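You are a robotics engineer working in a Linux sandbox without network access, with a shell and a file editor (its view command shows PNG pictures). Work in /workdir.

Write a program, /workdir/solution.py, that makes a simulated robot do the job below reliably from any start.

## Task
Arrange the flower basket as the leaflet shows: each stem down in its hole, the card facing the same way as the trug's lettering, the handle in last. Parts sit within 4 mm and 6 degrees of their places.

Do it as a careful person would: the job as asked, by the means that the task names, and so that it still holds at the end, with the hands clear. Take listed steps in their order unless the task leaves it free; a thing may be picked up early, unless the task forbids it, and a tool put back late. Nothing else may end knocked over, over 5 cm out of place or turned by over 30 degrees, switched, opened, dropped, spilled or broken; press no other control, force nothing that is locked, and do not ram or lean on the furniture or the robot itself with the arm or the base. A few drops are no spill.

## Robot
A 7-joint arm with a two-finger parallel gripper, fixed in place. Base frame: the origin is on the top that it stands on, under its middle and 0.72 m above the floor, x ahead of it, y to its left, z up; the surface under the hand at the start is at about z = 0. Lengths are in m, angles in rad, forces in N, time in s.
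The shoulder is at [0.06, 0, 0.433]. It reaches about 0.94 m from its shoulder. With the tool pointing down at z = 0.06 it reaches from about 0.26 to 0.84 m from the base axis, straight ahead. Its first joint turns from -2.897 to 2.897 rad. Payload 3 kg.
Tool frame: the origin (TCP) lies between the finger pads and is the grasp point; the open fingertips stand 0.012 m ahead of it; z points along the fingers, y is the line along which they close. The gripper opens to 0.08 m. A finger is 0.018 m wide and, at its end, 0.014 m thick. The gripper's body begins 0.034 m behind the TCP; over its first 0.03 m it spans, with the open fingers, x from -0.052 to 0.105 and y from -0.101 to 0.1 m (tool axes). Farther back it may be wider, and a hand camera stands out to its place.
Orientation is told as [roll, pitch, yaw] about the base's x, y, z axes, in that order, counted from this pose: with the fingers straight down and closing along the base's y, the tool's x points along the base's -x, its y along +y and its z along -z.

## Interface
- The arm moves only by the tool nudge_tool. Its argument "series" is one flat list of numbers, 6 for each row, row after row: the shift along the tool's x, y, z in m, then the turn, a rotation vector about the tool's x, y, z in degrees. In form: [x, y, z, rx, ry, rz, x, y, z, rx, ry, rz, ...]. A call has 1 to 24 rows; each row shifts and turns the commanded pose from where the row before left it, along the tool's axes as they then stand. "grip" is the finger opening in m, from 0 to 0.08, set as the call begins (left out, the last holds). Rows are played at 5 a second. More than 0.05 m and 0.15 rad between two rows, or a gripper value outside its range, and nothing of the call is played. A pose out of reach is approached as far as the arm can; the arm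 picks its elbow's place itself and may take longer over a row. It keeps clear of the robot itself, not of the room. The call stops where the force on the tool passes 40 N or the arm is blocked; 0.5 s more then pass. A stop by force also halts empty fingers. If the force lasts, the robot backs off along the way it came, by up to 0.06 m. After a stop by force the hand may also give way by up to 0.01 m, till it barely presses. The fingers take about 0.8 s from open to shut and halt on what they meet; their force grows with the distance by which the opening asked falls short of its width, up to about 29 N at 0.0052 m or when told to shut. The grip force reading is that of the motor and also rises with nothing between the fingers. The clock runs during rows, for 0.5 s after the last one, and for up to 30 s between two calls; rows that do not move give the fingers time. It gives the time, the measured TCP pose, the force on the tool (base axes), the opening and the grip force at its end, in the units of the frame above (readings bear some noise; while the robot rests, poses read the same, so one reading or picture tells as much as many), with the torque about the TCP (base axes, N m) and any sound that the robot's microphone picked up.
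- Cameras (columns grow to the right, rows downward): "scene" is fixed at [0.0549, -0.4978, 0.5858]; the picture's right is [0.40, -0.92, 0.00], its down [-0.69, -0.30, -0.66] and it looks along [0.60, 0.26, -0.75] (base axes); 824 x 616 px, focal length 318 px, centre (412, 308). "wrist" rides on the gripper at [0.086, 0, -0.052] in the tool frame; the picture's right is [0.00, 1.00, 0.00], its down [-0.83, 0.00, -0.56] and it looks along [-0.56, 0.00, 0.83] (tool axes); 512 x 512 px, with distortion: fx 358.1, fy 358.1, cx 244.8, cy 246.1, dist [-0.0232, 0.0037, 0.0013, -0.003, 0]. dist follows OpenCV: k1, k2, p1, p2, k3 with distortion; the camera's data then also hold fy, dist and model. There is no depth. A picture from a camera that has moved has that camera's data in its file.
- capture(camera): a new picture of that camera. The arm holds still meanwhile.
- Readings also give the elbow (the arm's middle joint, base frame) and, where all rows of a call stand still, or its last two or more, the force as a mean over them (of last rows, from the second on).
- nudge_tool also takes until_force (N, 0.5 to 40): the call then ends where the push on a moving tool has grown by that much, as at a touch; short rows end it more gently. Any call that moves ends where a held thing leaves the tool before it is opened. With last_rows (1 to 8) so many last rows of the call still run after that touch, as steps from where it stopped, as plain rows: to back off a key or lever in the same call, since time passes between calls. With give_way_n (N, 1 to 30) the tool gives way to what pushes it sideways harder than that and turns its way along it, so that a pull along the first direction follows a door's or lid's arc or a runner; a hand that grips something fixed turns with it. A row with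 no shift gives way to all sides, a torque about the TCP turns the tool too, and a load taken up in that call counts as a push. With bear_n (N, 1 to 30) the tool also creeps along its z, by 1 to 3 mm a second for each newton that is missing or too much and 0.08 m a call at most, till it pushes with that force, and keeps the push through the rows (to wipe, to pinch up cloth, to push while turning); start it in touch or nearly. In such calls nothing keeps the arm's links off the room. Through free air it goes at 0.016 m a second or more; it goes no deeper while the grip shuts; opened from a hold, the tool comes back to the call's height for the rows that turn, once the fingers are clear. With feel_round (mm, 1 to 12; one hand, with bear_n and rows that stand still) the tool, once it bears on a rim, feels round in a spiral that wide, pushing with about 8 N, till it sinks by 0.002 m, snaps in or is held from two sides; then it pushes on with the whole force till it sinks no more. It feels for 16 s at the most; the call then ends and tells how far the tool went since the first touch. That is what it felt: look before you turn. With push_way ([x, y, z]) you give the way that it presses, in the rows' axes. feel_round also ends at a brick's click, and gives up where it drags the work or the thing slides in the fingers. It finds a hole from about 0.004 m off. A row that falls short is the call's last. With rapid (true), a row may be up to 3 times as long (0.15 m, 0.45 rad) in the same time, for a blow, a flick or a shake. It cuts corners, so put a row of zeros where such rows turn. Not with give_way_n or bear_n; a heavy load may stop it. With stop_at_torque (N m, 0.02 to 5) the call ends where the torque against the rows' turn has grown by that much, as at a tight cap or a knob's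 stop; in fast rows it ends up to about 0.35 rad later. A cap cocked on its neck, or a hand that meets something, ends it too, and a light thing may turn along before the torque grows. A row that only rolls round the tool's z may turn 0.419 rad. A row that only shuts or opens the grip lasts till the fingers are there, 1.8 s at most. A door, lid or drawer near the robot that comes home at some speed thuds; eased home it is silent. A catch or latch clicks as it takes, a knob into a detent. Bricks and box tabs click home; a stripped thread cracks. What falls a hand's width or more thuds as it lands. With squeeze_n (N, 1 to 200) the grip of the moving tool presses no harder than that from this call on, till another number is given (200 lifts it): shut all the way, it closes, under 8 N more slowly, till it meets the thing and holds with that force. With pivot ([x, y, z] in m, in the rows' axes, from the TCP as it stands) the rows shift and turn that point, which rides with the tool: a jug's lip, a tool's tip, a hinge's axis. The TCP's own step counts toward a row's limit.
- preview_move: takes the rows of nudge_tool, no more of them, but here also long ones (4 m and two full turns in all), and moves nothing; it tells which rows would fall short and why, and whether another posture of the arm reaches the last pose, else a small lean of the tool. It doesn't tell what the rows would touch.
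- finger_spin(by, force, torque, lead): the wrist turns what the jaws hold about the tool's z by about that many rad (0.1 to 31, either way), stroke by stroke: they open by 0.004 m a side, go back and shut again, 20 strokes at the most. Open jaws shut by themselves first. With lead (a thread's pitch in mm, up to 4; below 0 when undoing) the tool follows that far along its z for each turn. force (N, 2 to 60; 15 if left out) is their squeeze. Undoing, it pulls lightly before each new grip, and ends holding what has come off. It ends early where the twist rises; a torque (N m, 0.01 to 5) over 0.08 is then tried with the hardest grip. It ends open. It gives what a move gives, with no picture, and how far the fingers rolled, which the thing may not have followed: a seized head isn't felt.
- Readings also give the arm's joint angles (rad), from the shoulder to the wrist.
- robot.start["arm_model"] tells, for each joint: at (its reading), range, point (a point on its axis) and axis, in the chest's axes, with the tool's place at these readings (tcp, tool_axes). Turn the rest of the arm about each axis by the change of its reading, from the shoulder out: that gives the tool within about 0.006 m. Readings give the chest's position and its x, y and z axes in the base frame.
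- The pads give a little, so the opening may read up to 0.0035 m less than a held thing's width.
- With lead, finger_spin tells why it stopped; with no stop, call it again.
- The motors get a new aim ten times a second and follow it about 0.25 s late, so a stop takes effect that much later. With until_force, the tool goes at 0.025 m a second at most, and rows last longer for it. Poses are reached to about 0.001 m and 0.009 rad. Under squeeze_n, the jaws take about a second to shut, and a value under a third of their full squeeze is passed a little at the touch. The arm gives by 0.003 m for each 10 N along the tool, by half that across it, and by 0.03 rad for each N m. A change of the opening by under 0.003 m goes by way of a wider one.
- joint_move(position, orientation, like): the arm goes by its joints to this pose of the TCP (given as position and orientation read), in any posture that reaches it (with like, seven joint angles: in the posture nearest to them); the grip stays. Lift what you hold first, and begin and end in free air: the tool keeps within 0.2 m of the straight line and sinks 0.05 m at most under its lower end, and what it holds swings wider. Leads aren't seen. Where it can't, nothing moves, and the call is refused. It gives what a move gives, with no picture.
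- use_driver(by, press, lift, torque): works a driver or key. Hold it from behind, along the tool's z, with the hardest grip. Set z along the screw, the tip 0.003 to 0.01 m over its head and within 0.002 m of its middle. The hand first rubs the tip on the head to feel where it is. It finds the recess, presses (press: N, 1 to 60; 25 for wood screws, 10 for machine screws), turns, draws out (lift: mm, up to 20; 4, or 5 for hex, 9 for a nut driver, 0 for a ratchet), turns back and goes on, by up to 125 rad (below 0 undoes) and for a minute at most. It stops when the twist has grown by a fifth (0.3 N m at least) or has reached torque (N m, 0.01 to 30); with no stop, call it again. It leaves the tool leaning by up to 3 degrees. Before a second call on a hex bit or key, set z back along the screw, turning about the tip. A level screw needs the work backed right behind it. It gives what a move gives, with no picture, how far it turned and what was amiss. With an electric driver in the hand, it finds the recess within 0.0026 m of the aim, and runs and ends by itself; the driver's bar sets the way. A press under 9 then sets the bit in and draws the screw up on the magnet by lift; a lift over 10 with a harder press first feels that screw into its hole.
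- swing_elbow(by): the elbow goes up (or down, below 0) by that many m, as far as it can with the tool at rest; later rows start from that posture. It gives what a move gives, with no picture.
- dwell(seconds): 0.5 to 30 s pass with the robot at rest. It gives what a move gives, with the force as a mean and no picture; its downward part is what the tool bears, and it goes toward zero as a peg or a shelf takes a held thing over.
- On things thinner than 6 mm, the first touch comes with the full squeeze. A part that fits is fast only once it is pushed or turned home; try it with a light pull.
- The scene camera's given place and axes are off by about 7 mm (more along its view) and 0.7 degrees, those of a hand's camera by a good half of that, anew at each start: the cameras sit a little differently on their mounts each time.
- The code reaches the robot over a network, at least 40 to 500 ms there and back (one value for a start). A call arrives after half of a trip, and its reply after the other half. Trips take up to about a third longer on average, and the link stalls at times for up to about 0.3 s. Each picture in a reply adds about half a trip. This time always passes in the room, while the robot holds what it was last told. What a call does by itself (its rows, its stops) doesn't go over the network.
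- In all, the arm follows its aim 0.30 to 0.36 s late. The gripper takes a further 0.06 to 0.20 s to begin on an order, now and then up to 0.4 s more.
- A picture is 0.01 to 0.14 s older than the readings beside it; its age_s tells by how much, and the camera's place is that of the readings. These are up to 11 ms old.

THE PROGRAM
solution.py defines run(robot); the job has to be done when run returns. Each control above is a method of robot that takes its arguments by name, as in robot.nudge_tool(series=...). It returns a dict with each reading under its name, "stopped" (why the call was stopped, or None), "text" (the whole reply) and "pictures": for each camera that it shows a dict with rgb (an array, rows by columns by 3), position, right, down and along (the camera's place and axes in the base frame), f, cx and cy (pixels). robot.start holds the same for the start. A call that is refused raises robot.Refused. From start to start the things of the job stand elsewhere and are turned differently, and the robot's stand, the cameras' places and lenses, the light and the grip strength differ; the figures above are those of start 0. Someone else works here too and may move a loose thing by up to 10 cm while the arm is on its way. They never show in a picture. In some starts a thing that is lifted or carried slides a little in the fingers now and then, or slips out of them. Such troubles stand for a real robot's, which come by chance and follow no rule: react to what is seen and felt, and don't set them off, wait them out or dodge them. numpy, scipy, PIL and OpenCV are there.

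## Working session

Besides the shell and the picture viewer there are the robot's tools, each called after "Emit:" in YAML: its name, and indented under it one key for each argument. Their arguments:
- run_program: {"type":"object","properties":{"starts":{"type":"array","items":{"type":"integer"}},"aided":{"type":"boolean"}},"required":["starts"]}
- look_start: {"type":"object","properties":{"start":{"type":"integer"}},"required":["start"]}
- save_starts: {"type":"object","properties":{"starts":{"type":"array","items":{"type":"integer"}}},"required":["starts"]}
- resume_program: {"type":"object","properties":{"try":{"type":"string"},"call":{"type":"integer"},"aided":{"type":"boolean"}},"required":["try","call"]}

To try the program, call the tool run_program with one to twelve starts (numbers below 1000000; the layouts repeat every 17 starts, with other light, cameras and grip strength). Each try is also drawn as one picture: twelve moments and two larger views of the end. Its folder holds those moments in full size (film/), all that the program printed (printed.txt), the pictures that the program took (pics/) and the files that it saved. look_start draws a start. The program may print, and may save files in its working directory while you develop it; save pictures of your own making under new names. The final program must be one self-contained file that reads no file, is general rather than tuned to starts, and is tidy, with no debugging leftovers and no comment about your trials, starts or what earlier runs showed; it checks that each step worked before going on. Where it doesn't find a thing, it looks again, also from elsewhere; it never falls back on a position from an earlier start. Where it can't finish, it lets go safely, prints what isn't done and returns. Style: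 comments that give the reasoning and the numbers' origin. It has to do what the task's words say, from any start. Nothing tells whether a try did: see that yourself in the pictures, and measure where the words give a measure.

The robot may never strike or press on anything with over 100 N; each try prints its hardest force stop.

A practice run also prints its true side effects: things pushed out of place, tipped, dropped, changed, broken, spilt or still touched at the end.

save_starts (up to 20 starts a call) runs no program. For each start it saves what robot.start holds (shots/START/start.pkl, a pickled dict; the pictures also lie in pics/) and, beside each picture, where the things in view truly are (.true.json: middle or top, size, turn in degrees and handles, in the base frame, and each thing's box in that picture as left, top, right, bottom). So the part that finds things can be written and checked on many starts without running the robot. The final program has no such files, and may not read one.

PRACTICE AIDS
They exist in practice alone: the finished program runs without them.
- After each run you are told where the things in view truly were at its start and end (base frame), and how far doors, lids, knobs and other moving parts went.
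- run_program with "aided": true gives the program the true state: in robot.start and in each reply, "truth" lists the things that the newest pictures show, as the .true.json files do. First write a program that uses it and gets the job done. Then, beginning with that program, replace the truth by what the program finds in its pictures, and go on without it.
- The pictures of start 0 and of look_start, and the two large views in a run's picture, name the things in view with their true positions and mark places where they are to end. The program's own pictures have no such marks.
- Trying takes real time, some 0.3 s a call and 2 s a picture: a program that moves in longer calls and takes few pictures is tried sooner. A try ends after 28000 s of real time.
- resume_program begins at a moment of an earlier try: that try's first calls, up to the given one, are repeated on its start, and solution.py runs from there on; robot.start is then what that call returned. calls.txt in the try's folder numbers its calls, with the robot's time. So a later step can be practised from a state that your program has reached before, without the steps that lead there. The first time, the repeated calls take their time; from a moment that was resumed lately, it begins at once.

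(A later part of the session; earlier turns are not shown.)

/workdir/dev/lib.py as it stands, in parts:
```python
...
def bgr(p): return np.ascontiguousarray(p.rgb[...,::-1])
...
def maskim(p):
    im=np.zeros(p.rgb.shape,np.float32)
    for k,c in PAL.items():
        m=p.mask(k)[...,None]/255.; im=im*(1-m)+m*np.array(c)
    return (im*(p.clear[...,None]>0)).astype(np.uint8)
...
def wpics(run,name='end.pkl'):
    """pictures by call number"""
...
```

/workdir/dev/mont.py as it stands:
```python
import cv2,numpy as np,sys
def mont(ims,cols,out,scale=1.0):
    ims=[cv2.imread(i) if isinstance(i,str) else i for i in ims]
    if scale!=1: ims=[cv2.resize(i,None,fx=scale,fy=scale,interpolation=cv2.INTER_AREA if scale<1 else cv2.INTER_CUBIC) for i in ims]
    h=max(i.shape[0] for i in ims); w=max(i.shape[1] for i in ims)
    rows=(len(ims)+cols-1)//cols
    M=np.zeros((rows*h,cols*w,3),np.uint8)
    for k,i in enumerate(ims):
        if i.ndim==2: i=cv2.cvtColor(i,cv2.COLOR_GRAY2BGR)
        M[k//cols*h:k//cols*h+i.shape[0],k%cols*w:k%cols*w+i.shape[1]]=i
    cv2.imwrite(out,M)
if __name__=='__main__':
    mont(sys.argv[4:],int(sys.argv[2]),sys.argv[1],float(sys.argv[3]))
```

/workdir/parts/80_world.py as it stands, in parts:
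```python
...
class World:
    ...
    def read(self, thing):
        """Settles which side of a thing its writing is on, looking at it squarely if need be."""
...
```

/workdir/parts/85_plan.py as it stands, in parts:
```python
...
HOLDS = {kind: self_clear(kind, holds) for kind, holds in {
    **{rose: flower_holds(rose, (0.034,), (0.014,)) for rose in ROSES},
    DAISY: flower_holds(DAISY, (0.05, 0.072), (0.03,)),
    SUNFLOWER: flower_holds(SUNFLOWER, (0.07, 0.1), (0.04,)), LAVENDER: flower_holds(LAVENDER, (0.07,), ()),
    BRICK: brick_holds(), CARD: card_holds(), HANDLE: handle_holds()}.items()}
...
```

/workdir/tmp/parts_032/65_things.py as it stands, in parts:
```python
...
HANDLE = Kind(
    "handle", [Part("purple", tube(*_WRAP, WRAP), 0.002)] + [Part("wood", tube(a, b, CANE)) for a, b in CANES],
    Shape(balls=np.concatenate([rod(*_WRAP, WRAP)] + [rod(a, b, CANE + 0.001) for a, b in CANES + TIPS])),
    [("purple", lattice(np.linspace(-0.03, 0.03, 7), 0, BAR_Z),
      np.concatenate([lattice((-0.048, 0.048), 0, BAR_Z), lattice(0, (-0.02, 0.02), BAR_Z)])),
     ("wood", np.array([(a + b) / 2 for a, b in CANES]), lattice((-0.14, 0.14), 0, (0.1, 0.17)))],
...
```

View /workdir/runs/033_start111/film.png

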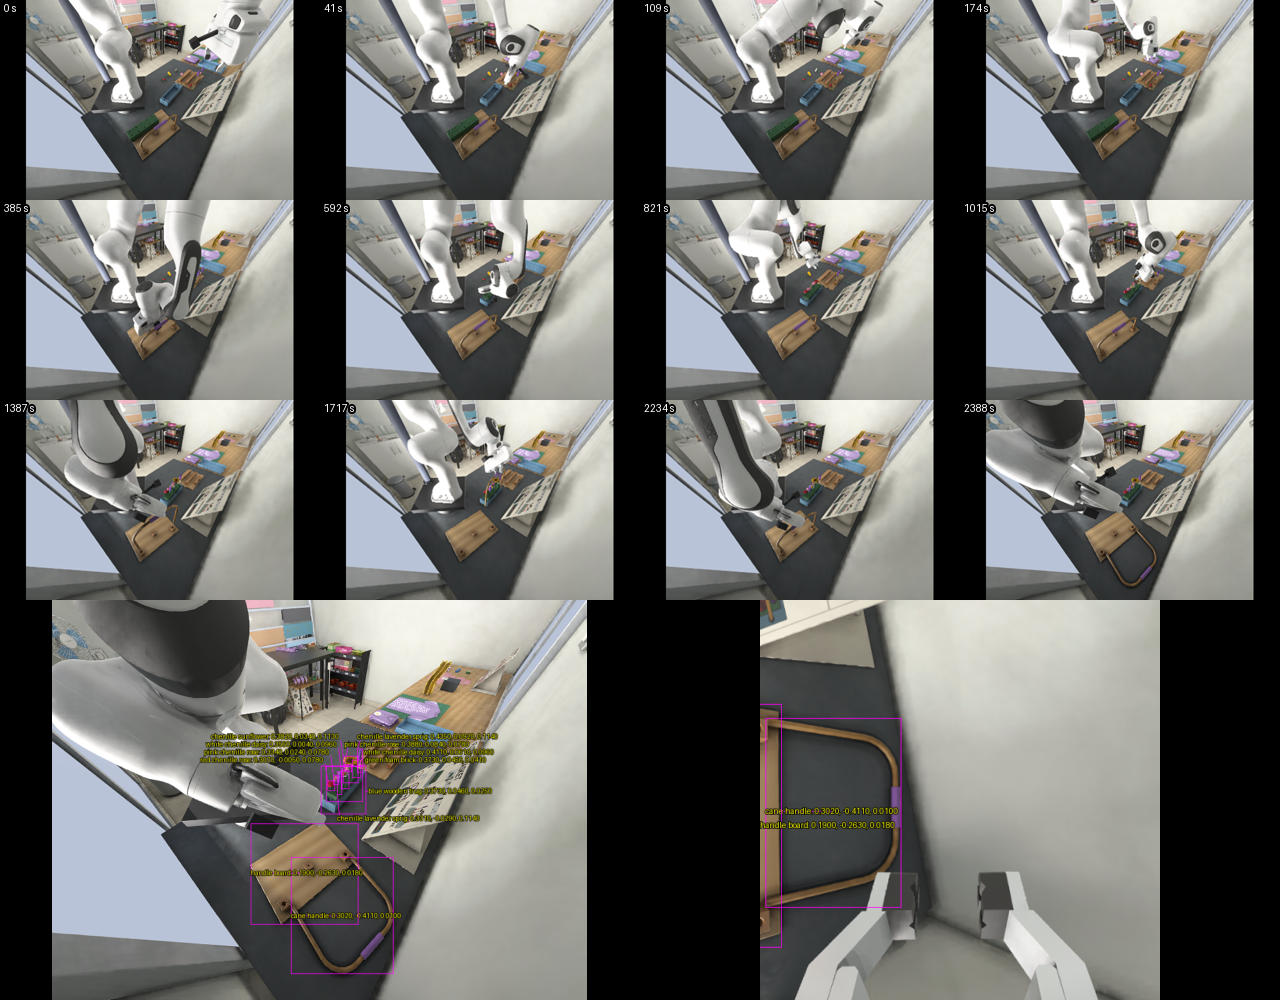

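```bash
cd /workdir; sed -n '1,3p;20,36p' tmp/l111.txt | cut -c1-210; echo; sed -n '251,375p' tmp/l111.txt | grep -v "present\|sweep\|stays <[a-z ]*rose\|above" | cut -c1-230
```

```text
[41|58|7] calibrated <trug [0.373 0.046 0.025]> 0.994 [ 0.0006 0.001 -0.0066] [0.0028 0.0046 0.005 ]
[41|58|7] front <trug [0.373 0.046 0.025]> -0.5
[67|90|12] settle <handle [ 0.239 -0.315 0.109]> 2 0.935 0.739 [ 0.62 0.62 -0.04 0.93 0.93]
[139|183|56] LAY ANEW <brick [ 0.139 -0.246 0.037]> -12/w54/z46/o80R 2.04
[147|226|58] stays <brick [ 0.139 -0.245 0.037]> 1 1 1 True
[151|234|58] reached <brick [ 0.139 -0.245 0.037]> [-0.6 0.8 -0.5]
[153|237|58] gripped 0.0588 0.054
[171|277|63] stop row 10: touch [0.0, -0.3, 0.4]
[187|300|65] settle <brick [0.571 0.511 0.029]> 2 0.937 0.99 [0.88 0.88 0.96 0.26 0.25 0.96 0.26 0.25]
[187|300|65] PLAN brick in the trug 0.47 <brick [0.571 0.511 0.029]> 0/w54/z54/o80 False
[191|305|66] stays <brick [0.571 0.512 0.029]> 1 0.833 1 True
[193|310|66] reached <brick [0.571 0.512 0.029]> [ 0.1 -0.2 0.5]
[194|312|66] gripped 0.0533 0.054
[200|325|67] gauge brick 0.114 0.114
[200|325|67] gauge <brick [0.398 0.072 0.11 ]> [-0.1 -0.8 0.2] [-0.1 -0.4 -0.4] 0.0533
[203|327|67] stays <trug [0.373 0.046 0.025]> 2 0 0 True
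[208|333|67] above <brick [0.373 0.046 0.084]>
[210|340|67] felt <brick [0.372 0.047 0.041]> [0.4 1.1] depth 37.7 of 0.038 False False
[225|360|68] stays <trug [0.373 0.046 0.025]> 2 0.949 0.846 True
[225|360|69] stays <brick [0.373 0.047 0.041]> 2 0.963 0.544 True

[720|1158|145] PLAN handle in the trug 1.26 <handle [ 0.239 -0.315 0.109]> -54/w14/z195/o40 False
[728|1175|146] stays <handle [ 0.241 -0.318 0.109]> 1 0.25 1 True
[730|1181|146] reached <handle [ 0.239 -0.315 0.109]> [ 0.7 -0.1 1. ]
[731|1182|146] gripped 0.0132 0.0144
[743|1201|155] gauge rigid 0.182 0.278
[743|1201|155] gauge <handle [ 0.373 -0.132 0.266]> [-0. -0. -0.] [-0. -0. -0.] 0.0131
[748|1215|164] gauge rigid 0.162 0.359
[748|1215|164] gauge <handle [0.319 0.102 0.189]> [-0. 0. 0.] [ 0. 0. -0.] 0.0131
[751|1224|172] gauge rigid 0.205 0.385
[751|1224|172] gauge <handle [0.295 0.045 0.189]> [ 0. 0. -0.] [-0. 0. -0.] 0.0131
[756|1238|173] stays <trug [0.373 0.046 0.025]> 2 0.311 0.718 True
[756|1238|173] stays <brick [0.373 0.044 0.041]> 2 0.176 0.466 True
[757|1239|173] stop row 4: touchs [1.3, -0.2, -0.2]
[757|1239|173] felt <handle [0.373 0.044 0.171]> [0.8 1. ] depth -19.5 of 0.028 True True
[778|1262|176] stays <trug [0.373 0.045 0.025]> 3 0.791 0.827 True
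[778|1262|176] stays <brick [0.373 0.044 0.041]> 3 0.555 0.378 True
[778|1262|176] stays <card [0.36 0.056 0.079]> 3 0.873 0.702 True
[783|1271|185] gauge rigid 0.192 0.297
[783|1271|185] gauge <handle [ 0.372 -0.083 0.199]> [0. 0. 0.] [-0. 0. -0.] 0.0131
[786|1281|192] gauge rigid 0.237 0.308
[786|1281|192] gauge <handle [ 0.374 -0.152 0.211]> [0. 0. 0.] [-0. 0. -0.] 0.0131
[790|1291|198] gauge rigid 0.184 0.366
[790|1291|198] gauge <handle [0.321 0.098 0.284]> [0. 0. 0.] [-0. -0. -0.] 0.0131
[793|1299|198] stays <trug [0.373 0.045 0.025]> 2 0.293 0.69 True
[793|1299|198] stays <brick [0.373 0.044 0.041]> 2 0.0857 0.486 True
[794|1300|198] stop row 4: touchs [0.3, 0.2, 2.3]
[794|1300|198] felt <handle [0.374 0.047 0.171]> [-2.1 0. ] depth -19.5 of 0.028 True True
[815|1324|201] stays <trug [0.373 0.046 0.025]> 3 0.804 0.823 True
[815|1324|201] stays <brick [0.373 0.044 0.041]> 3 0.573 0.368 True
[815|1324|202] stays <card [0.359 0.056 0.079]> 3 0.851 0.709 True
[819|1330|210] gauge rigid 0.22 0.404
[819|1330|210] gauge <handle [0.373 0.161 0.233]> [-0. -0. 0.] [-0. -0. 0.] 0.0131
[822|1339|216] gauge rigid 0.19 0.319
[822|1339|216] gauge <handle [0.299 0.046 0.282]> [0. 0. 0.] [-0. -0. 0.] 0.0131
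[825|1347|223] gauge rigid 0.404 0.404
[825|1347|223] gauge <handle [0.257 0.046 0.234]> [0. 0. 0.] [-0. -0. 0.] 0.0131
[829|1357|223] stays <trug [0.373 0.046 0.025]> 2 0.293 0.69 True
[829|1357|223] stays <brick [0.373 0.044 0.041]> 2 0.121 0.458 True
[830|1359|223] stop row 4: touchs [-0.3, 0.7, 1.2]
[830|1359|223] felt <handle [0.373 0.045 0.17 ]> [-0.2 0.5] depth -19.2 of 0.028 True True
[831|1360|223] MISHAP the handle did not go into its place
[839|1378|235] gauge rigid 0.166 0.359
[839|1378|235] gauge <handle [ 0.238 -0.317 0.2 ]> [ 0. 0. -0.] [ 0. -0. -0.] 0.0131
[842|1389|243] gauge rigid 0.165 0.357
[842|1389|243] gauge <handle [ 0.212 -0.345 0.168]> [ 0. -0. -0.] [ 0. -0. -0.] 0.0131
[845|1398|251] gauge rigid 0.412 0.412
[845|1398|251] gauge <handle [ 0.267 -0.345 0.168]> [-0. 0. -0.] [-0. 0. 0.] 0.0131
[848|1408|251] stays <trug [0.373 0.046 0.025]> 2 0 0 True
[848|1408|251] stays <brick [0.373 0.044 0.041]> 2 0 0 True
[850|1412|251] stop row 11: touch [0.7, -0.2, 1.4]
[850|1412|251] felt <handle [ 0.239 -0.316 0.136]> [-0.2 -0.8] depth 1.38 of 0.028 True True
[854|1418|251] stop row 8: touchs [-0.8, -0.4, 0.0]
[854|1418|251] felt <handle [ 0.24 -0.314 0.136]> [ 1.5 -0.2] depth 1.08 of 0.028 True True
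[861|1427|251] stop row 9: touchs [-1.7, 0.2, 0.5]
[861|1427|251] felt <handle [ 0.237 -0.315 0.136]> [-1.4 1.5] depth 0.992 of 0.028 True True
[868|1436|251] stop row 9: touchs [-0.8, 0.1, 0.7]
[868|1436|251] felt <handle [ 0.237 -0.314 0.136]> [-0.3 1.8] depth 1.39 of 0.028 True True
[875|1445|251] stop row 9: touchs [0.1, 0.4, 0.9]
[875|1445|251] felt <handle [ 0.235 -0.318 0.136]> [-4.3 -0.4] depth 1.38 of 0.028 True True
[882|1454|251] stop row 8: touchs [-0.7, -0.1, 0.7]
[882|1454|251] felt <handle [ 0.243 -0.313 0.136]> [ 4.4 -0.7] depth 0.685 of 0.028 True True
[902|1486|254] stays <handle board [ 0.201 -0.257 0.018]> 3 0.513 1 True
[911|1496|263] gauge rigid 0.173 0.358
[911|1496|263] gauge <handle [ 0.205 -0.348 0.228]> [-0. -0. 0.] [ 0. 0. -0.] 0.0132
[929|1525|274] gauge rigid 0.472 0.472
[929|1525|274] gauge <handle [ 0.283 -0.317 0.229]> [-0. 0. -0.] [ 0. 0. -0.] 0.0132
[932|1535|281] gauge rigid 0.167 0.376
[932|1535|281] gauge <handle [ 0.236 -0.389 0.199]> [-0. -0. 0.] [ 0. 0. -0.] 0.0132
[935|1545|282] stays <trug [0.373 0.046 0.025]> 2 0 0 True
[935|1545|282] stays <brick [0.373 0.044 0.041]> 2 0 0 True
[943|1559|282] stop row 4: touchs [1.5, 0.2, 1.4]
[943|1559|282] felt <handle [ 0.238 -0.317 0.109]> [-0.1 -1.1] depth 28.3 of 0.028 True True
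[946|1565|282] PLAN handle in the trug 1.48 <handle [ 0.238 -0.316 0.109]> -54/w14/z195/o40 False
[959|1589|285] stays <handle [ 0.238 -0.316 0.109]> 1 0.228 1 True
[961|1594|285] reached <handle [ 0.238 -0.316 0.109]> [ 0. -0.2 0.7]
[962|1596|285] gripped 0.013 0.0144
[985|1628|293] gauge rigid 0.349 0.387
[985|1628|293] gauge <handle [0.282 0.136 0.195]> [-0. 0. -0.] [ 0. 0. -0.] 0.013
[988|1636|300] gauge rigid 0.375 0.43
[988|1636|300] gauge <handle [0.371 0.241 0.208]> [ 0. -0. 0.] [ 0. -0. 0.] 0.013
[991|1644|305] gauge rigid 0.251 0.422
[991|1644|305] gauge <handle [0.248 0.171 0.262]> [ 0. -0. -0.] [ 0. -0. 0.] 0.013
[994|1652|305] stays <trug [0.373 0.045 0.025]> 2 0.868 0.749 True
[994|1652|305] stays <brick [0.373 0.044 0.041]> 2 0.705 0.45 True
[995|1653|305] stop row 3: touchs [0.6, 0.0, -0.1]
[995|1653|305] felt <handle [0.372 0.045 0.17 ]> [ 0.7 -0.3] depth -18.7 of 0.028 True True
[1017|1676|308] stays <brick [0.373 0.044 0.041]> 2 0.397 0.374 True
[1017|1676|308] stays <card [0.359 0.055 0.079]> 4 0.519 0.775 True
[1029|1693|316] gauge rigid 0.274 0.422
[1029|1693|316] gauge <handle [ 0.455 -0.037 0.234]> [ 0. -0. 0.] [ 0. 0. -0.] 0.013
```

```bash
cd /workdir; sed -n '/^def gauge_rigid/,/^def gauge_[bf]/p' parts/88_gauge.py; sed -n 1,22p parts/88_gauge.py
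```

```text
def gauge_rigid(thing, pivot, picture, fingers):
    """The frame of a held card or handle, and whether the picture tells it."""

    def fitted(start, cost):
        seen = Thing({CARD: HELD_CARD, HANDLE: HELD_HANDLE}.get(thing.kind, thing.kind), start)
        screens = Obstacles(fingers.shapes + [Shape([box(start, *CARD_RIM)])] * (thing.kind is CARD))
        doubts = (0.001, 0.0005, 0.002, 0.03, 0.05, 0.03)
        match, = fit_outlines([Fit(seen, [picture], doubts, pivot, screens)], REACHES[2:])
        return match.found - cost, seen.frame

    # Mostly it sits as it was taken, so a fit from another start has to be clearly better.
    fits = [fitted(thing.frame, 0)]
    if fits[0][0] < 0.9:
        slides, turns, _ = lattice(np.linspace(-0.012, 0.008, 6), np.linspace(-0.7, 0.7, 15), 0).T
        fits += map(fitted, slipped(thing.frame, pivot, slides, turns), 0.05 + 4 * np.abs(slides) + 0.2 * np.abs(turns))
    merit, frame = max(fits, key=lambda fit: fit[0])
    note("gauge rigid", fits[0][0], merit)
    if merit < (0.5 if thing.kind is HANDLE else 0.25):
        return thing.frame, False
    if thing.kind is HANDLE:  # a fit is held back toward its start, and the long legs magnify what is left
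        frame = fitted(fitted(frame, 0)[1], 0)[1]
        sure = edges(HELD_HANDLE.parts[-4:], frame, picture, 0.001, fingers)[3]
        note("gauge tips", (sure > 0).sum(), (sure >= 0).sum())
        if (sure > 0).sum() < 0.25 * (sure >= 0).sum():  # in front of other wood the tip does not show
            return thing.frame, False
        if (sure < 0).all() and gap_between(frame, thing.frame)[1] < 0.12:  # the bar alone tells no smaller turn
            return thing.frame, True
    return frame, True


def stem_ends(flower, side, picture):
    """Looks along a flower's stem for its tip and its neck. Yields those that show, each as a point
    in the flower's frame, the picture's row that it is at, and how many rows that may be off."""
    stalk, head = flower.kind.parts[:2]
    zs = np.arange(-0.05, 0.14, 0.00025)
    across_it = np.linspace(-0.003, 0.003, 13)[:, None] * side
    pixels = picture.pixels(carry(flower.frame, zs[:, None] * UP)[:, None] + across_it)
    # Glints wash out the stem's colour, but it stays greener than what is on both sides of it.
    red, green, blue = np.log(ndimage.uniform_filter(picture.sample(picture.rgb, pixels), (7, 2, 1)) + 0.02).T
    tint, greens = green - (red + blue) / 2, picture.sample(picture.mask("green"), pixels)
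    thin = ramp(tint[6] - np.maximum(tint[1], tint[12]), 0.045, 0.05)
    thick = np.maximum(greens[:, [2, 10]].mean(1), picture.sample(picture.mask(head.colour), pixels[:, 6]))
    shown = picture.shows(pixels[:, 6])
    off_green = shown & (greens[:, [0, 12]].max(1) < 0.5)
    # Blur puts the tip 0.6 mm farther out, and the round calyx the neck as much farther in.
    for z, signs, clear, length, within, doubt in (
            (-0.0006, thin, off_green, 32, 0.05, 2),
            (stalk.points[:, 2].max() + 0.0006, thick, shown, 16, 0.012, 4)):
        rise = ndimage.correlate1d(signs, np.repeat([-1, 0, 1], (length, 1, length)) / length)
        rise *= ndimage.minimum_filter1d(clear, length) * np.sqrt(np.maximum(1 - ((zs - z) / within) ** 2, 0))
        note("stem end", z, 1000 * (zs[rise.argmax()] - z), rise.max())
        if rise.max() > 0.55:
            yield z * UP, pixels[rise.argmax(), 6, 1], doubt


def gauge_flower(flower, pivot, picture, fingers):


# ---------------------------------------------------------------------------------------------
# Gauging: how a thing sits in the fingers. The pads leave it free to slide in their plane and to
# turn about the line between them. The pivot is the gripped point with the tool's axes.
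# ---------------------------------------------------------------------------------------------

# In the hand the card's tip matters most, so it is a part of its own. Its top rim is left out:
# in the hand's shade either of its two edges may look like the outline.
HELD_CARD = replace(CARD, parts=[CARD.parts[0], Part("wood", lathe((4, 1.95), (45.5, 1.95)), 0.003),
                                 Part("wood", lathe((0, 0.3), (0.25, 1), (1, 1.7), (2, 1.95)), 0.0002)])
CARD_RIM = (-0.03, -0.005, 0.072), (0.03, 0.002, 0.077)
# The handle's round tips show only once it is out of its blocks.
_TIP, _SHANK = lathe((0, 0.5), (0.5, 2), (1.6, 3.5), (3.2, 4.5), (5, 4.7)), lathe((7, 4.7), (28, 4.7))
HELD_HANDLE = replace(HANDLE, parts=HANDLE.parts + [
    Part("wood", tip + points, spacing) for tip, _ in TIPS for points, spacing in ((_TIP, 0.0005), (_SHANK, 0.004))])
# Rings round the brick's holes: one just inside the rims of their chamfers, and two outside.
RINGS = np.array([HOLES[:, None] + lathe((0, radius), count=12) for radius in (3.8, 5.2, 6.6)]).reshape(-1, 3)


def slipped(frame, pivot, slides, turns):
    """The frames of a held thing after some slides along its own z and turns between the pads."""
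```

```bash
cd /workdir; ls runs/033_start111/pics | grep -v json | awk -F_ '{print $1}' | tr '\n' ' ' | cut -c1-1500; echo; cat dev/strip.py; cat dev/x_log.py | head -70
```

```text
000 000 001 009 017 018 028 031 037 040 045 050 055 059 062 077 081 085 090 101 1023 104 1050 1053 1056 1059 1066 1070 1074 1078 1082 1086 108 1091 1094 1097 1100 1109 1115 1119 111 1123 1127 1131 1135 1139 1143 1148 1151 1154 1161 1165 1168 116 1171 1191 1206 1211 1215 121 1220 1268 126 1272 1276 1281 1285 1288 1292 1296 1299 129 1345 1349 134 1354 1357 1360 1363 1367 1370 1374 137 142 1431 1434 145 1476 1479 1483 1487 1498 149 1501 1508 1513 1517 153 158 165 175 217 220 224 234 238 258 261 278 304 307 321 326 332 340 343 357 362 378 381 385 400 403 417 422 431 434 457 463 480 483 487 503 506 511 514 532 535 538 541 544 550 559 562 575 581 594 598 602 606 610 614 619 625 670 675 683 686 700 704 712 715 729 733 747 750 760 764 767 771 775 778 786 802 807 810 815 821 826 830 834 838 843 846 850 853 859 863 867 872 876 880 883 886 890 900 904 907 910 951 957 961 965 974 992 995 999 

import sys,glob,os,cv2,json,numpy as np
run,a,b=sys.argv[1],int(sys.argv[2]),int(sys.argv[3]); S=int(sys.argv[4]) if len(sys.argv)>4 else 190
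F=sorted(glob.glob(f'/workdir/runs/{run}/pics/*_wrist.png'),key=lambda f:int(os.path.basename(f).split('_')[0]))
ims=[]
for i,f in list(enumerate(F))[a:b]:
    im=cv2.resize(cv2.imread(f),(S,S),interpolation=cv2.INTER_AREA); cv2.putText(im,'%d:%s'%(i,os.path.basename(f).split('_')[0]),(2,12),0,0.45,(0,255,255)); ims.append(im)
n=max(1,1520//S); ims+=[0*ims[0]]*(-len(ims)%n)
cv2.imwrite('/workdir/tmp/a.png',np.vstack([np.hstack(ims[i:i+n]) for i in range(0,len(ims),n)]))


# ---- development only ----
import pickle as _pickle, time as _time, traceback as _tb
np.set_printoptions(suppress=True,precision=4,linewidth=200)
_LOG=open('log.txt','w'); _S=dict(t=0.0,truth=[],calls=0,pics=[],cap=2300)
_MID={'trug':(0,0,.025),'brick':(0,0,.029),'flower board':(0,0,.017),'handle board':(0,0,.018),'leaflet':(0,.0965,.133),'handle':(0,0,.101),'card':(0,0,.037),'red rose':(0,0,.036),'pink rose':(0,0,.036),'daisy':(0,0,.054),'sunflower':(0,0,.071),'lavender':(0,0,.0725)}
_KEY={'handle':'cane','red rose':'red ch','pink rose':'pink ch','daisy':'daisy','sunflower':'sunfl','lavender':'lavender'}
def _vs(th):
    n=th.kind.name; c=carry(th.frame,_MID[n]); L=[t for t in _S['truth'] if _KEY.get(n,n) in t['name']]
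    s='<%s %s z%s'%(n,np.round(c,3),np.round(th.frame[:3,2],2))
    if L:
        t=min(L,key=lambda t:norm(c-t['centre'])); e=1000*(c-t['centre'])
        s+=' err%s'%np.round(e,1) if norm(e)<40 else ' FALSE?'
        s+=' dtilt%.0f'%(np.degrees(np.arccos(np.clip(th.frame[2,2],-1,1)))-t.get('tilt',0))
        if n in('trug','brick','card','handle','leaflet') or 'board' in n: s+=' dyaw%.1f'%((np.degrees(yaw_of(th.frame))-t['yaw']+180)%360-180)
    return s+'>'
def note(*words):
    def f(w):
        if isinstance(w,Thing): return _vs(w)
        if isinstance(w,(float,np.floating)): return '%.3g'%w
        return str(w)
    print('[%d|%.0f|%.0f]'%(_S['calls'],_S['t'],_time.process_time()),*map(f,words),file=_LOG,flush=True)
class _Spy:
    def __init__(s,robot): s.r=robot; s.Refused=robot.Refused; s.start=robot.start; s._take(robot.start)
    def _take(s,o):
        _S['t']=o.get('time',_S['t']) or _S['t']
        new=o.get('truth') or []
        names=[t['name'] for t in new]
        old=[u for u in _S['truth'] if u['name'] not in names or ('chenille' in u['name'] and 'sunfl' not in u['name'] and names.count(u['name'])<2 and all(t['name']!=u['name'] or norm(np.subtract(t['centre'],u['centre']))>0.004 for t in new))]
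        _S['truth']=list(new)+old[:40]
    def __getattr__(s,name):
        def call(**k):
            _S['calls']+=1
            if _S['t']>_S['cap'] or _time.process_time()>1500: _S['cap']+=40; raise Trouble('dev cap')
            try: o=getattr(s.r,name)(**k)
            except s.r.Refused as e:
                note('REFUSED',name,str(e)[:150],{a:np.round(b,3) for a,b in k.items() if a!='series'}); raise
            s._take(o)
            if name=='joint_move' and np.abs(np.subtract(o['joint angles'],k['like'])).max()>0.15: note('  POSTURE off',np.round(np.subtract(o['joint angles'],k['like']),2))
            if o.get('stopped'): note('  stopped',name,str(o['stopped'])[:90],o.get('wrist_force'))
            if o.get('sound') or 'thud' in o.get('text',''): note('  SOUND',[l for l in o.get('text','').split('\n') if 'thud' in l or 'sound' in l])
            return o
        return call
_snap=Eyes.shoot
def _snap2(self):
    p=_snap(self); p.call=_S['calls']; _S['pics'].append(dict(call=p.call,tool=self.arm.tool,width=self.arm.width,joints=self.arm.joints,truth=_S['truth'],held=self.held)); return p
Eyes.shoot=_snap2
def _dump(world,name):
    _pickle.dump(dict(things=[(t.kind.name,t.frame) for t in world.things],walls=tuple(world.walls),error=world.eyes.wrist.error,balance=world.eyes.wrist.balance,pics=_S['pics'],truth=_S['truth'],joints=world.arm.joints,call=_S['calls']),open(name,'wb'))
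```

```bash
cd /workdir; export OMP_NUM_THREADS=1; grep -n "^def " dev/lib.py; sed -n '/^def rpics/,/^def /p' dev/lib.py | head -24; python3 - <<'E'
import cv2,numpy as np
ims=[]
for n in (729,733,747,750,786,790,821,826):
    im=cv2.imread('/workdir/runs/033_start111/pics/%03d_wrist.png'%n)
    if im is None: continue
    cv2.putText(im,str(n),(2,14),0,0.5,(0,255,255)); ims.append(im)
ims=ims[:6]
cv2.imwrite('/workdir/tmp/a.png',np.vstack([np.hstack(ims[:3]),np.hstack(ims[3:6])]))
E
grep -n capture runs/033_start111/calls.txt | awk -F: '$1>700 && $1<760' | cut -c1-80
```

```text
6:def blank_fingers(picture, tool, width):
8:def start_of(i): return pickle.load(open(f'/workdir/shots/{i}/start.pkl','rb'))
10:def load(i):
19:def tframe(T,name):
21:def bgr(p): return np.ascontiguousarray(p.rgb[...,::-1])
22:def crop(im,c,r,z=1):
24:def cload(i):
26:def rect(p,frame,u,v,xr,yr,res,grid=0.01,gain=1.0):
44:def terr(T,n,th):
49:def maskim(p):
54:def draw(im,p,th,col=(0,255,255)):
60:def rload(d,name='world.pkl'):
69:def zoom(p,th,size=250,margin=1.25,mask=False,gain=1.0,col=(0,255,255),pts=None):
77:def rworld(run,name='world.pkl'):
83:def wpics(run,name='end.pkl'):
96:def held_thing(p,kind):
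99:def topmap(things,c,r=0.3,size=500,walls=None,extra=()):
111:def handshape(tool,opening):
113:def raw_pics(run,cam=None,which='wrist'):
702:702 1130.6 s capture
706:706 1139.0 s capture
709:709 1142.5 s capture
713:713 1147.2 s capture
717:717 1155.6 s capture
720:720 1158.2 s capture
728:728 1175.5 s capture
743:743 1200.9 s capture
748:748 1214.8 s capture
751:751 1224.5 s capture
756:756 1237.6 s capture[ WARN:0@0.054] global loadsave.cpp:275 findDecoder imread_('/workdir/runs/033_start111/pics/790_wrist.png'): can't open/read file: check file path/integrity
```

View /workdir/tmp/a.png

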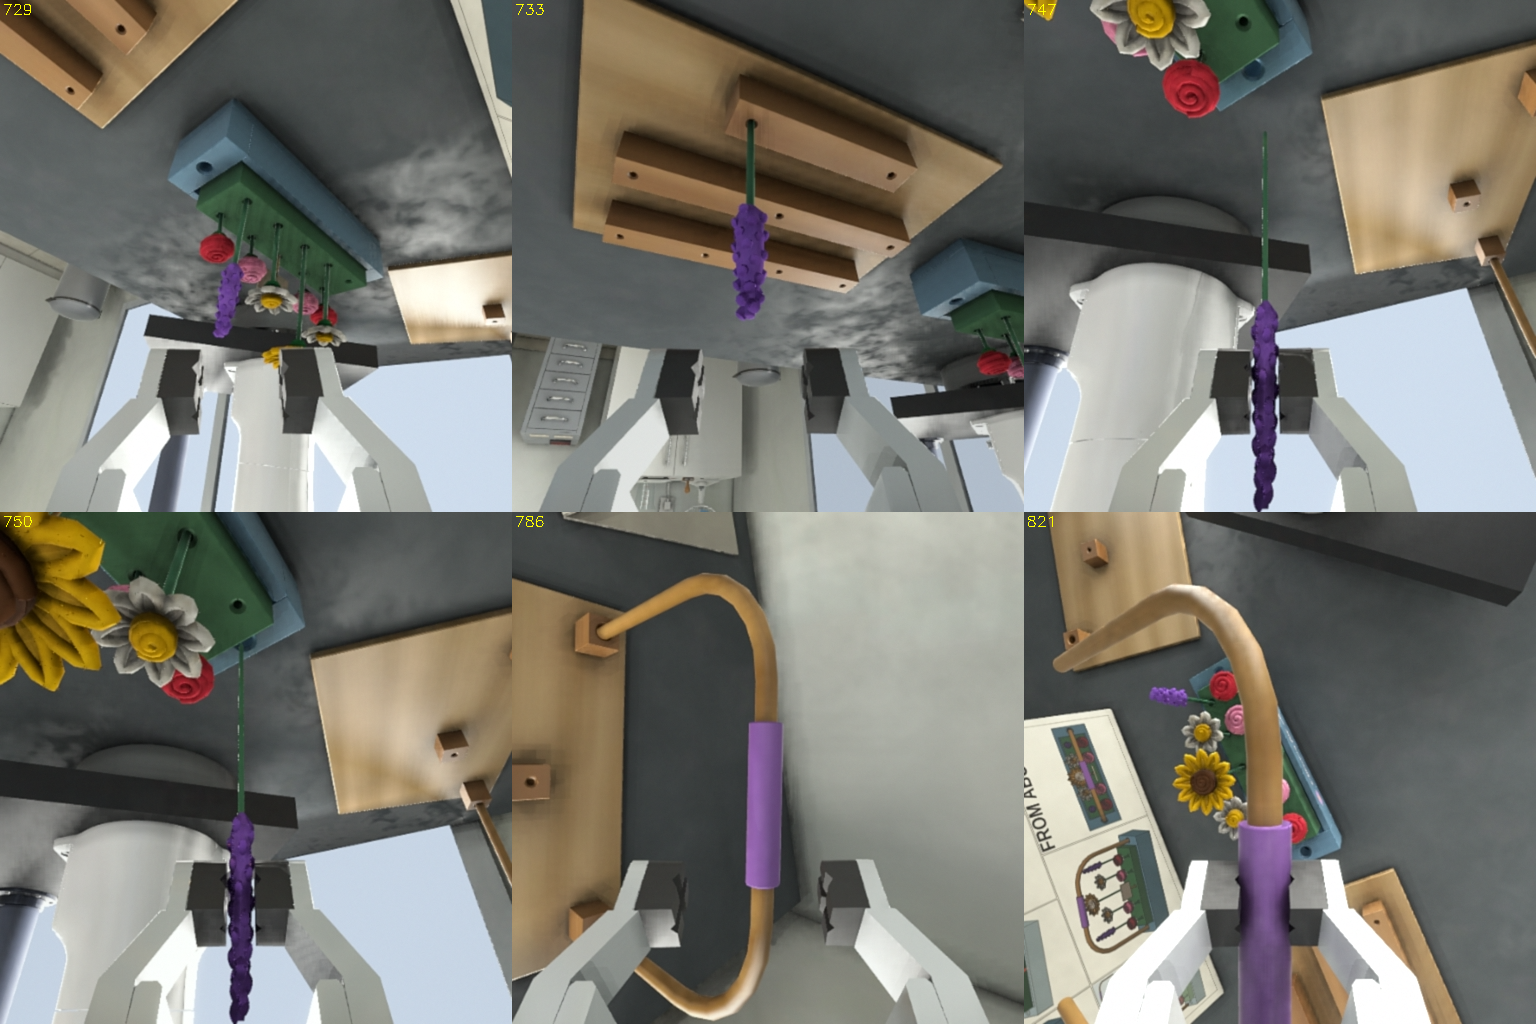

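```bash
cd /workdir; export OMP_NUM_THREADS=1; sed -n '54,59p;83,98p' dev/lib.py; cat parts/70_fit.py | sed -n 6,132p; cat > tmp/g4.py <<'E'
exec(open('/workdir/dev/lib.py').read())
r=wpics('033_start111'); P=r if isinstance(r,(list,dict)) else r[1]
P=P if isinstance(P,dict) else {p.call:p for p in P}
ims=[]
H=[h for h in HOLDS[HANDLE] if not h.rough]
for c in (728,743,748):
    p=P[c]; ims.append(np.vstack([bgr(p),maskim(p)]))
cv2.imwrite('/workdir/tmp/a.png',np.hstack(ims))
E
python3 -W ignore tmp/g4.py 2>&1 | tail -5 | cut -c1-200
```

```text
def draw(im,p,th,col=(0,255,255)):
    pts,_,_=outline(th.kind.parts,th.frame,p)
    for x,y in p.pixels(pts):
        if 0<=x<im.shape[1]-1 and 0<=y<im.shape[0]-1: im[int(round(y)),int(round(x))]=col
    return im
KINDS={k.name:k for k in KN.values()}
def wpics(run,name='end.pkl'):
    """pictures by call number"""
    d='/workdir/runs/'+run; W=pickle.load(open(d+'/'+name,'rb')); cam=Camera(); cam.error=W['error']; cam.balance=W['balance']; out={}
    files=sorted(glob.glob(d+'/pics/*_wrist.png'),key=lambda f:int(os.path.basename(f).split('_')[0]))[1:]
    js=[json.load(open(f[:-3]+'json')) for f in files]; i=0
    for m in W['pics']:
        eye=carry(m['tool'],(0.086,0,-0.052))
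        while i<len(files) and norm(eye-js[i]['position'])>0.004: i+=1
        if i==len(files): break
        j=dict(js[i]); j['rgb']=cv2.imread(files[i])[...,::-1]; i+=1
        p=Picture(j,cam); p.__dict__.update(m); blank_fingers(p,p.tool,p.width); out[m['call']]=p
    W['things']=[Thing(KINDS[n],f) for n,f in W['things']]
    return out,W
def held_thing(p,kind):
    src=np.concatenate([q.points for q in kind.parts]); dst=carry(p.tool,np.concatenate(p.held))
    R,_=Rotation.align_vectors(dst-dst.mean(0),src-src.mean(0)); R=R.as_matrix(); return Thing(kind,pose(dst.mean(0)-R@src.mean(0),R))


def outline(parts, frame, picture):
    """Points along the outline of a thing as a picture sees it, each with a second point a
    little farther along, and with the index of its part."""
    hulls, found = [], []
    for index, part in enumerate(parts):
        points = carry(frame, part.points)
        local = (points - picture.eye) @ picture.frame[:3, :3]
        if local[:, 2].min() < 0.008:
            continue
        plane = local[:, :2] / local[:, 2:]
        order = cv2.convexHull(plane.astype(np.float32), returnPoints=False)[:, 0]
        ring = np.append(order, order[0])
        sides = np.diff(plane[ring], axis=0)
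        outward = unit(sides[:, ::-1] * (1, -1))
        hulls.append((outward, (outward * plane[order]).sum(1)))
        steps = np.diff(points[ring], axis=0)
        run = np.concatenate([[0], np.cumsum(norm(steps))])
        at = np.arange(part.spacing / 2, run[-1], part.spacing)
        side = np.searchsorted(run, at) - 1
        along = unit(steps)[side]
        found.append((points[order][side] + along * (at - run[side])[:, None], along, index))
    result = [(np.zeros((0, 3)), np.zeros((0, 3)), np.zeros(0, int))]
    for own, (points, along, index) in enumerate(found):
        local = (points - picture.eye) @ picture.frame[:3, :3]
        free = np.ones(len(points), bool)
        for outward, limits in hulls[:own] + hulls[own + 1:]:
            free &= (local[:, :2] / local[:, 2:] @ outward.T - limits).max(1) > 0.5 / picture.focal
        result.append((points[free], points[free] + 0.001 * along[free], np.full(free.sum(), index)))
    return [np.concatenate(column) for column in zip(*result)]


def edges(parts, frame, picture, reach, screens):
    """Looks across a thing's outline, by reach m or 2 pixels at least, for where its colour ends.
    Gives the outline's points, how fast each one's pixel goes outward as the point moves
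    (pixels a metre), how far out the edge lies (pixels), and how sure that is (0: no edge, below
    0: behind one of the screens)."""
    points, ahead, which = outline(parts, frame, picture)
    pixels = picture.pixels(points)
    seen = picture.shows(pixels)
    points, pixels, which = points[seen], pixels[seen], which[seen]
    if not len(points):
        return points, points, np.zeros(0), np.zeros(0)
    along = unit(picture.pixels(ahead[seen]) - pixels)
    outward = along[:, ::-1] * (1, -1)
    slopes = (picture.pixels(points[:, None] + 1e-4 * np.eye(3)) - pixels[:, None]) @ outward[..., None]
    span = np.clip(reach * picture.scale(points), 2, 30)[:, None]
    steps = np.arange(-np.ceil(span.max()) - 4, np.ceil(span.max()) + 4.1, 0.5)
    lines = pixels[:, None] + steps[:, None] * outward[:, None]
    fit = np.zeros(lines.shape[:2])
    for index in np.unique(which):
        own = which == index
        fit[own] = picture.sample(picture.mask(parts[index].colour), lines[own])
        if parts[index].colour == "card":
            # In the shade it is hardly paler than the board, so it is also told by being of one
            # shade all round, and unlike what is behind it. Grain changes a shade by about 5 %.
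            shades = np.log(picture.sample(picture.rgb, lines[own]) + 0.02)
            like_face = ramp(-norm(shades - np.median(shades[:, :4], (0, 1))), -0.15, 0.1)
            fit[own] = np.maximum(fit[own], like_face) * ramp(norm(shades - shades[:, -4:].mean(1)[:, None]), 0.15, 0.1)
    drop = ndimage.correlate1d(fit, np.array([1, 1, 1, 1, 1, 0, -1, -1, -1, -1, -1]) / 5)
    drop *= (np.abs(steps) <= span) & ndimage.minimum_filter1d(picture.shows(lines), 9)
    best = (drop * (1 - 0.4 * (steps / span) ** 2)).argmax(1)
    # The colour's end is only good to a pixel; the steepest change near it is good to a fifth.
    strip = sum(picture.sample(picture.rgb, lines + shift * along[:, None]) for shift in (-1, 0, 1))
    change = (ndimage.gaussian_filter1d(np.sqrt(strip), 1.2, axis=1, order=1) ** 2).sum(-1)
    offset = steps[best]
    for width in (1.5, 1.0, 1.0):
        near = change * np.exp(-0.5 * ((steps - offset[:, None]) / width) ** 2) + 1e-12
        offset = near @ steps / near.sum(1)
    sure = ramp(drop[np.arange(len(best)), best], 0.45, 0.4)
    sure[screens.hides(picture.eye[None], points)[0]] = -1
    return points, slopes[..., 0] / 1e-4, offset, sure * np.array([part.trust for part in parts])[which]


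def nudged(frame, step):
    return frame @ pose(step[:3], spin(step[3:]))


# A thing, its pictures, how far its pose may be off along and about the axes of a pivot that is
# given in its own frame, and the obstacles that may hide parts of it.
Fit = namedtuple("Fit", "thing pictures doubts pivot screens", defaults=(np.eye(4), Obstacles([])))
# The share of a thing's outline in view that was found, and the share of all that is in view.
Match = namedtuple("Match", "found in_view")
# How far from an outline its edges are looked for, round by round.
REACHES = (0.012, 0.008, 0.005, 0.003, 0.002, 0.001, 0.001)
# The doubts of a thing that stands flat at a known height, and of one that may lie any way.
FLAT, LOOSE = (0.02, 0.02, 1e-5, 1e-5, 1e-5, 0.2), (0.01, 0.01, 0.01, 0.15, 0.15, 0.15)
IN_SOCKET = (0.0005, 0.0005, 0.0002, 0.03, 0.03, 0.2)  # down in a hole it can only lean and turn


def fit_outlines(jobs, reaches, camera=None):
    """Moves things, and if a camera is given its mounting error too, till outlines and edges
    agree. Returns a Match for each."""
    # The data sheet's figures for a hand's camera: 4 mm and 0.4 degrees.
    doubts = [job.doubts for job in jobs] + [(0.004,) * 3 + (0.007,) * 3] * (camera is not None)
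    firmness, moved = 1 / np.concatenate(doubts) ** 2, np.zeros(6 * len(doubts))
    for reach in reaches:
        rows, offsets, sures, spans, owners = [np.zeros((0, len(moved)))], [], [], [], []
        for index, (thing, pictures, _, pivot, screens) in enumerate(jobs):
            for picture in pictures:
                points, slopes, offset, sure = edges(thing.kind.parts, thing.frame, picture, reach, screens)
                row = np.zeros((len(points), len(doubts), 6))
                riders = [(index, thing.frame @ pivot, 1)] + [(-1, picture.frame, -1)] * (camera is not None)
                for slot, frame, sign in riders:
                    turning = np.cross(points - frame[:3, 3], slopes)
                    row[:, slot] = sign * np.hstack([slopes @ frame[:3, :3], turning @ frame[:3, :3]])
                rows.append(row.reshape(len(points), len(moved)))
                offsets += list(offset)
                sures += list(sure)
                spans += list(np.maximum(reach * picture.scale(points), 2))
                owners += [index] * len(points)
        rows, offsets, sures, spans, owners = np.concatenate(rows), *map(np.array, (offsets, sures, spans, owners))
        step = np.zeros_like(moved)
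        for share in (0.6, 0.45, 0.3, 0.3):  # edges far from the others' consensus count less and less
            # Neighbouring edges err alike, so six of them count as one that is good to a pixel.
            weights = np.maximum(sures, 0) / 6 / (1 + ((offsets - rows @ step) / (share * spans)) ** 2) ** 2
            step = np.linalg.solve(rows.T * weights @ rows + np.diag(firmness),
                                   rows.T * weights @ offsets - firmness * moved)
        moved += step
        for job, own in zip(jobs, step.reshape(-1, 6)):
            job.thing.frame = nudged(job.thing.frame @ job.pivot, own) @ inverse(job.pivot)
        if camera is not None:
            camera.error = nudged(camera.error, step[-6:])
    agree = (sures > 0) & (np.abs(offsets - rows @ step) < 0.7 * spans)
    counts = [[each[owners == index].sum() for each in (agree, sures >= 0, sures < 2)] for index in range(len(jobs))]
    return [Match(found / max(shown, 12), shown / max(total, 1)) for found, shown, total in counts]
Traceback (most recent call last):
  File "/workdir/tmp/g4.py", line 7, in <module>
    p=P[c]; ims.append(np.vstack([bgr(p),maskim(p)]))
      ~^^^
KeyError: 728
```

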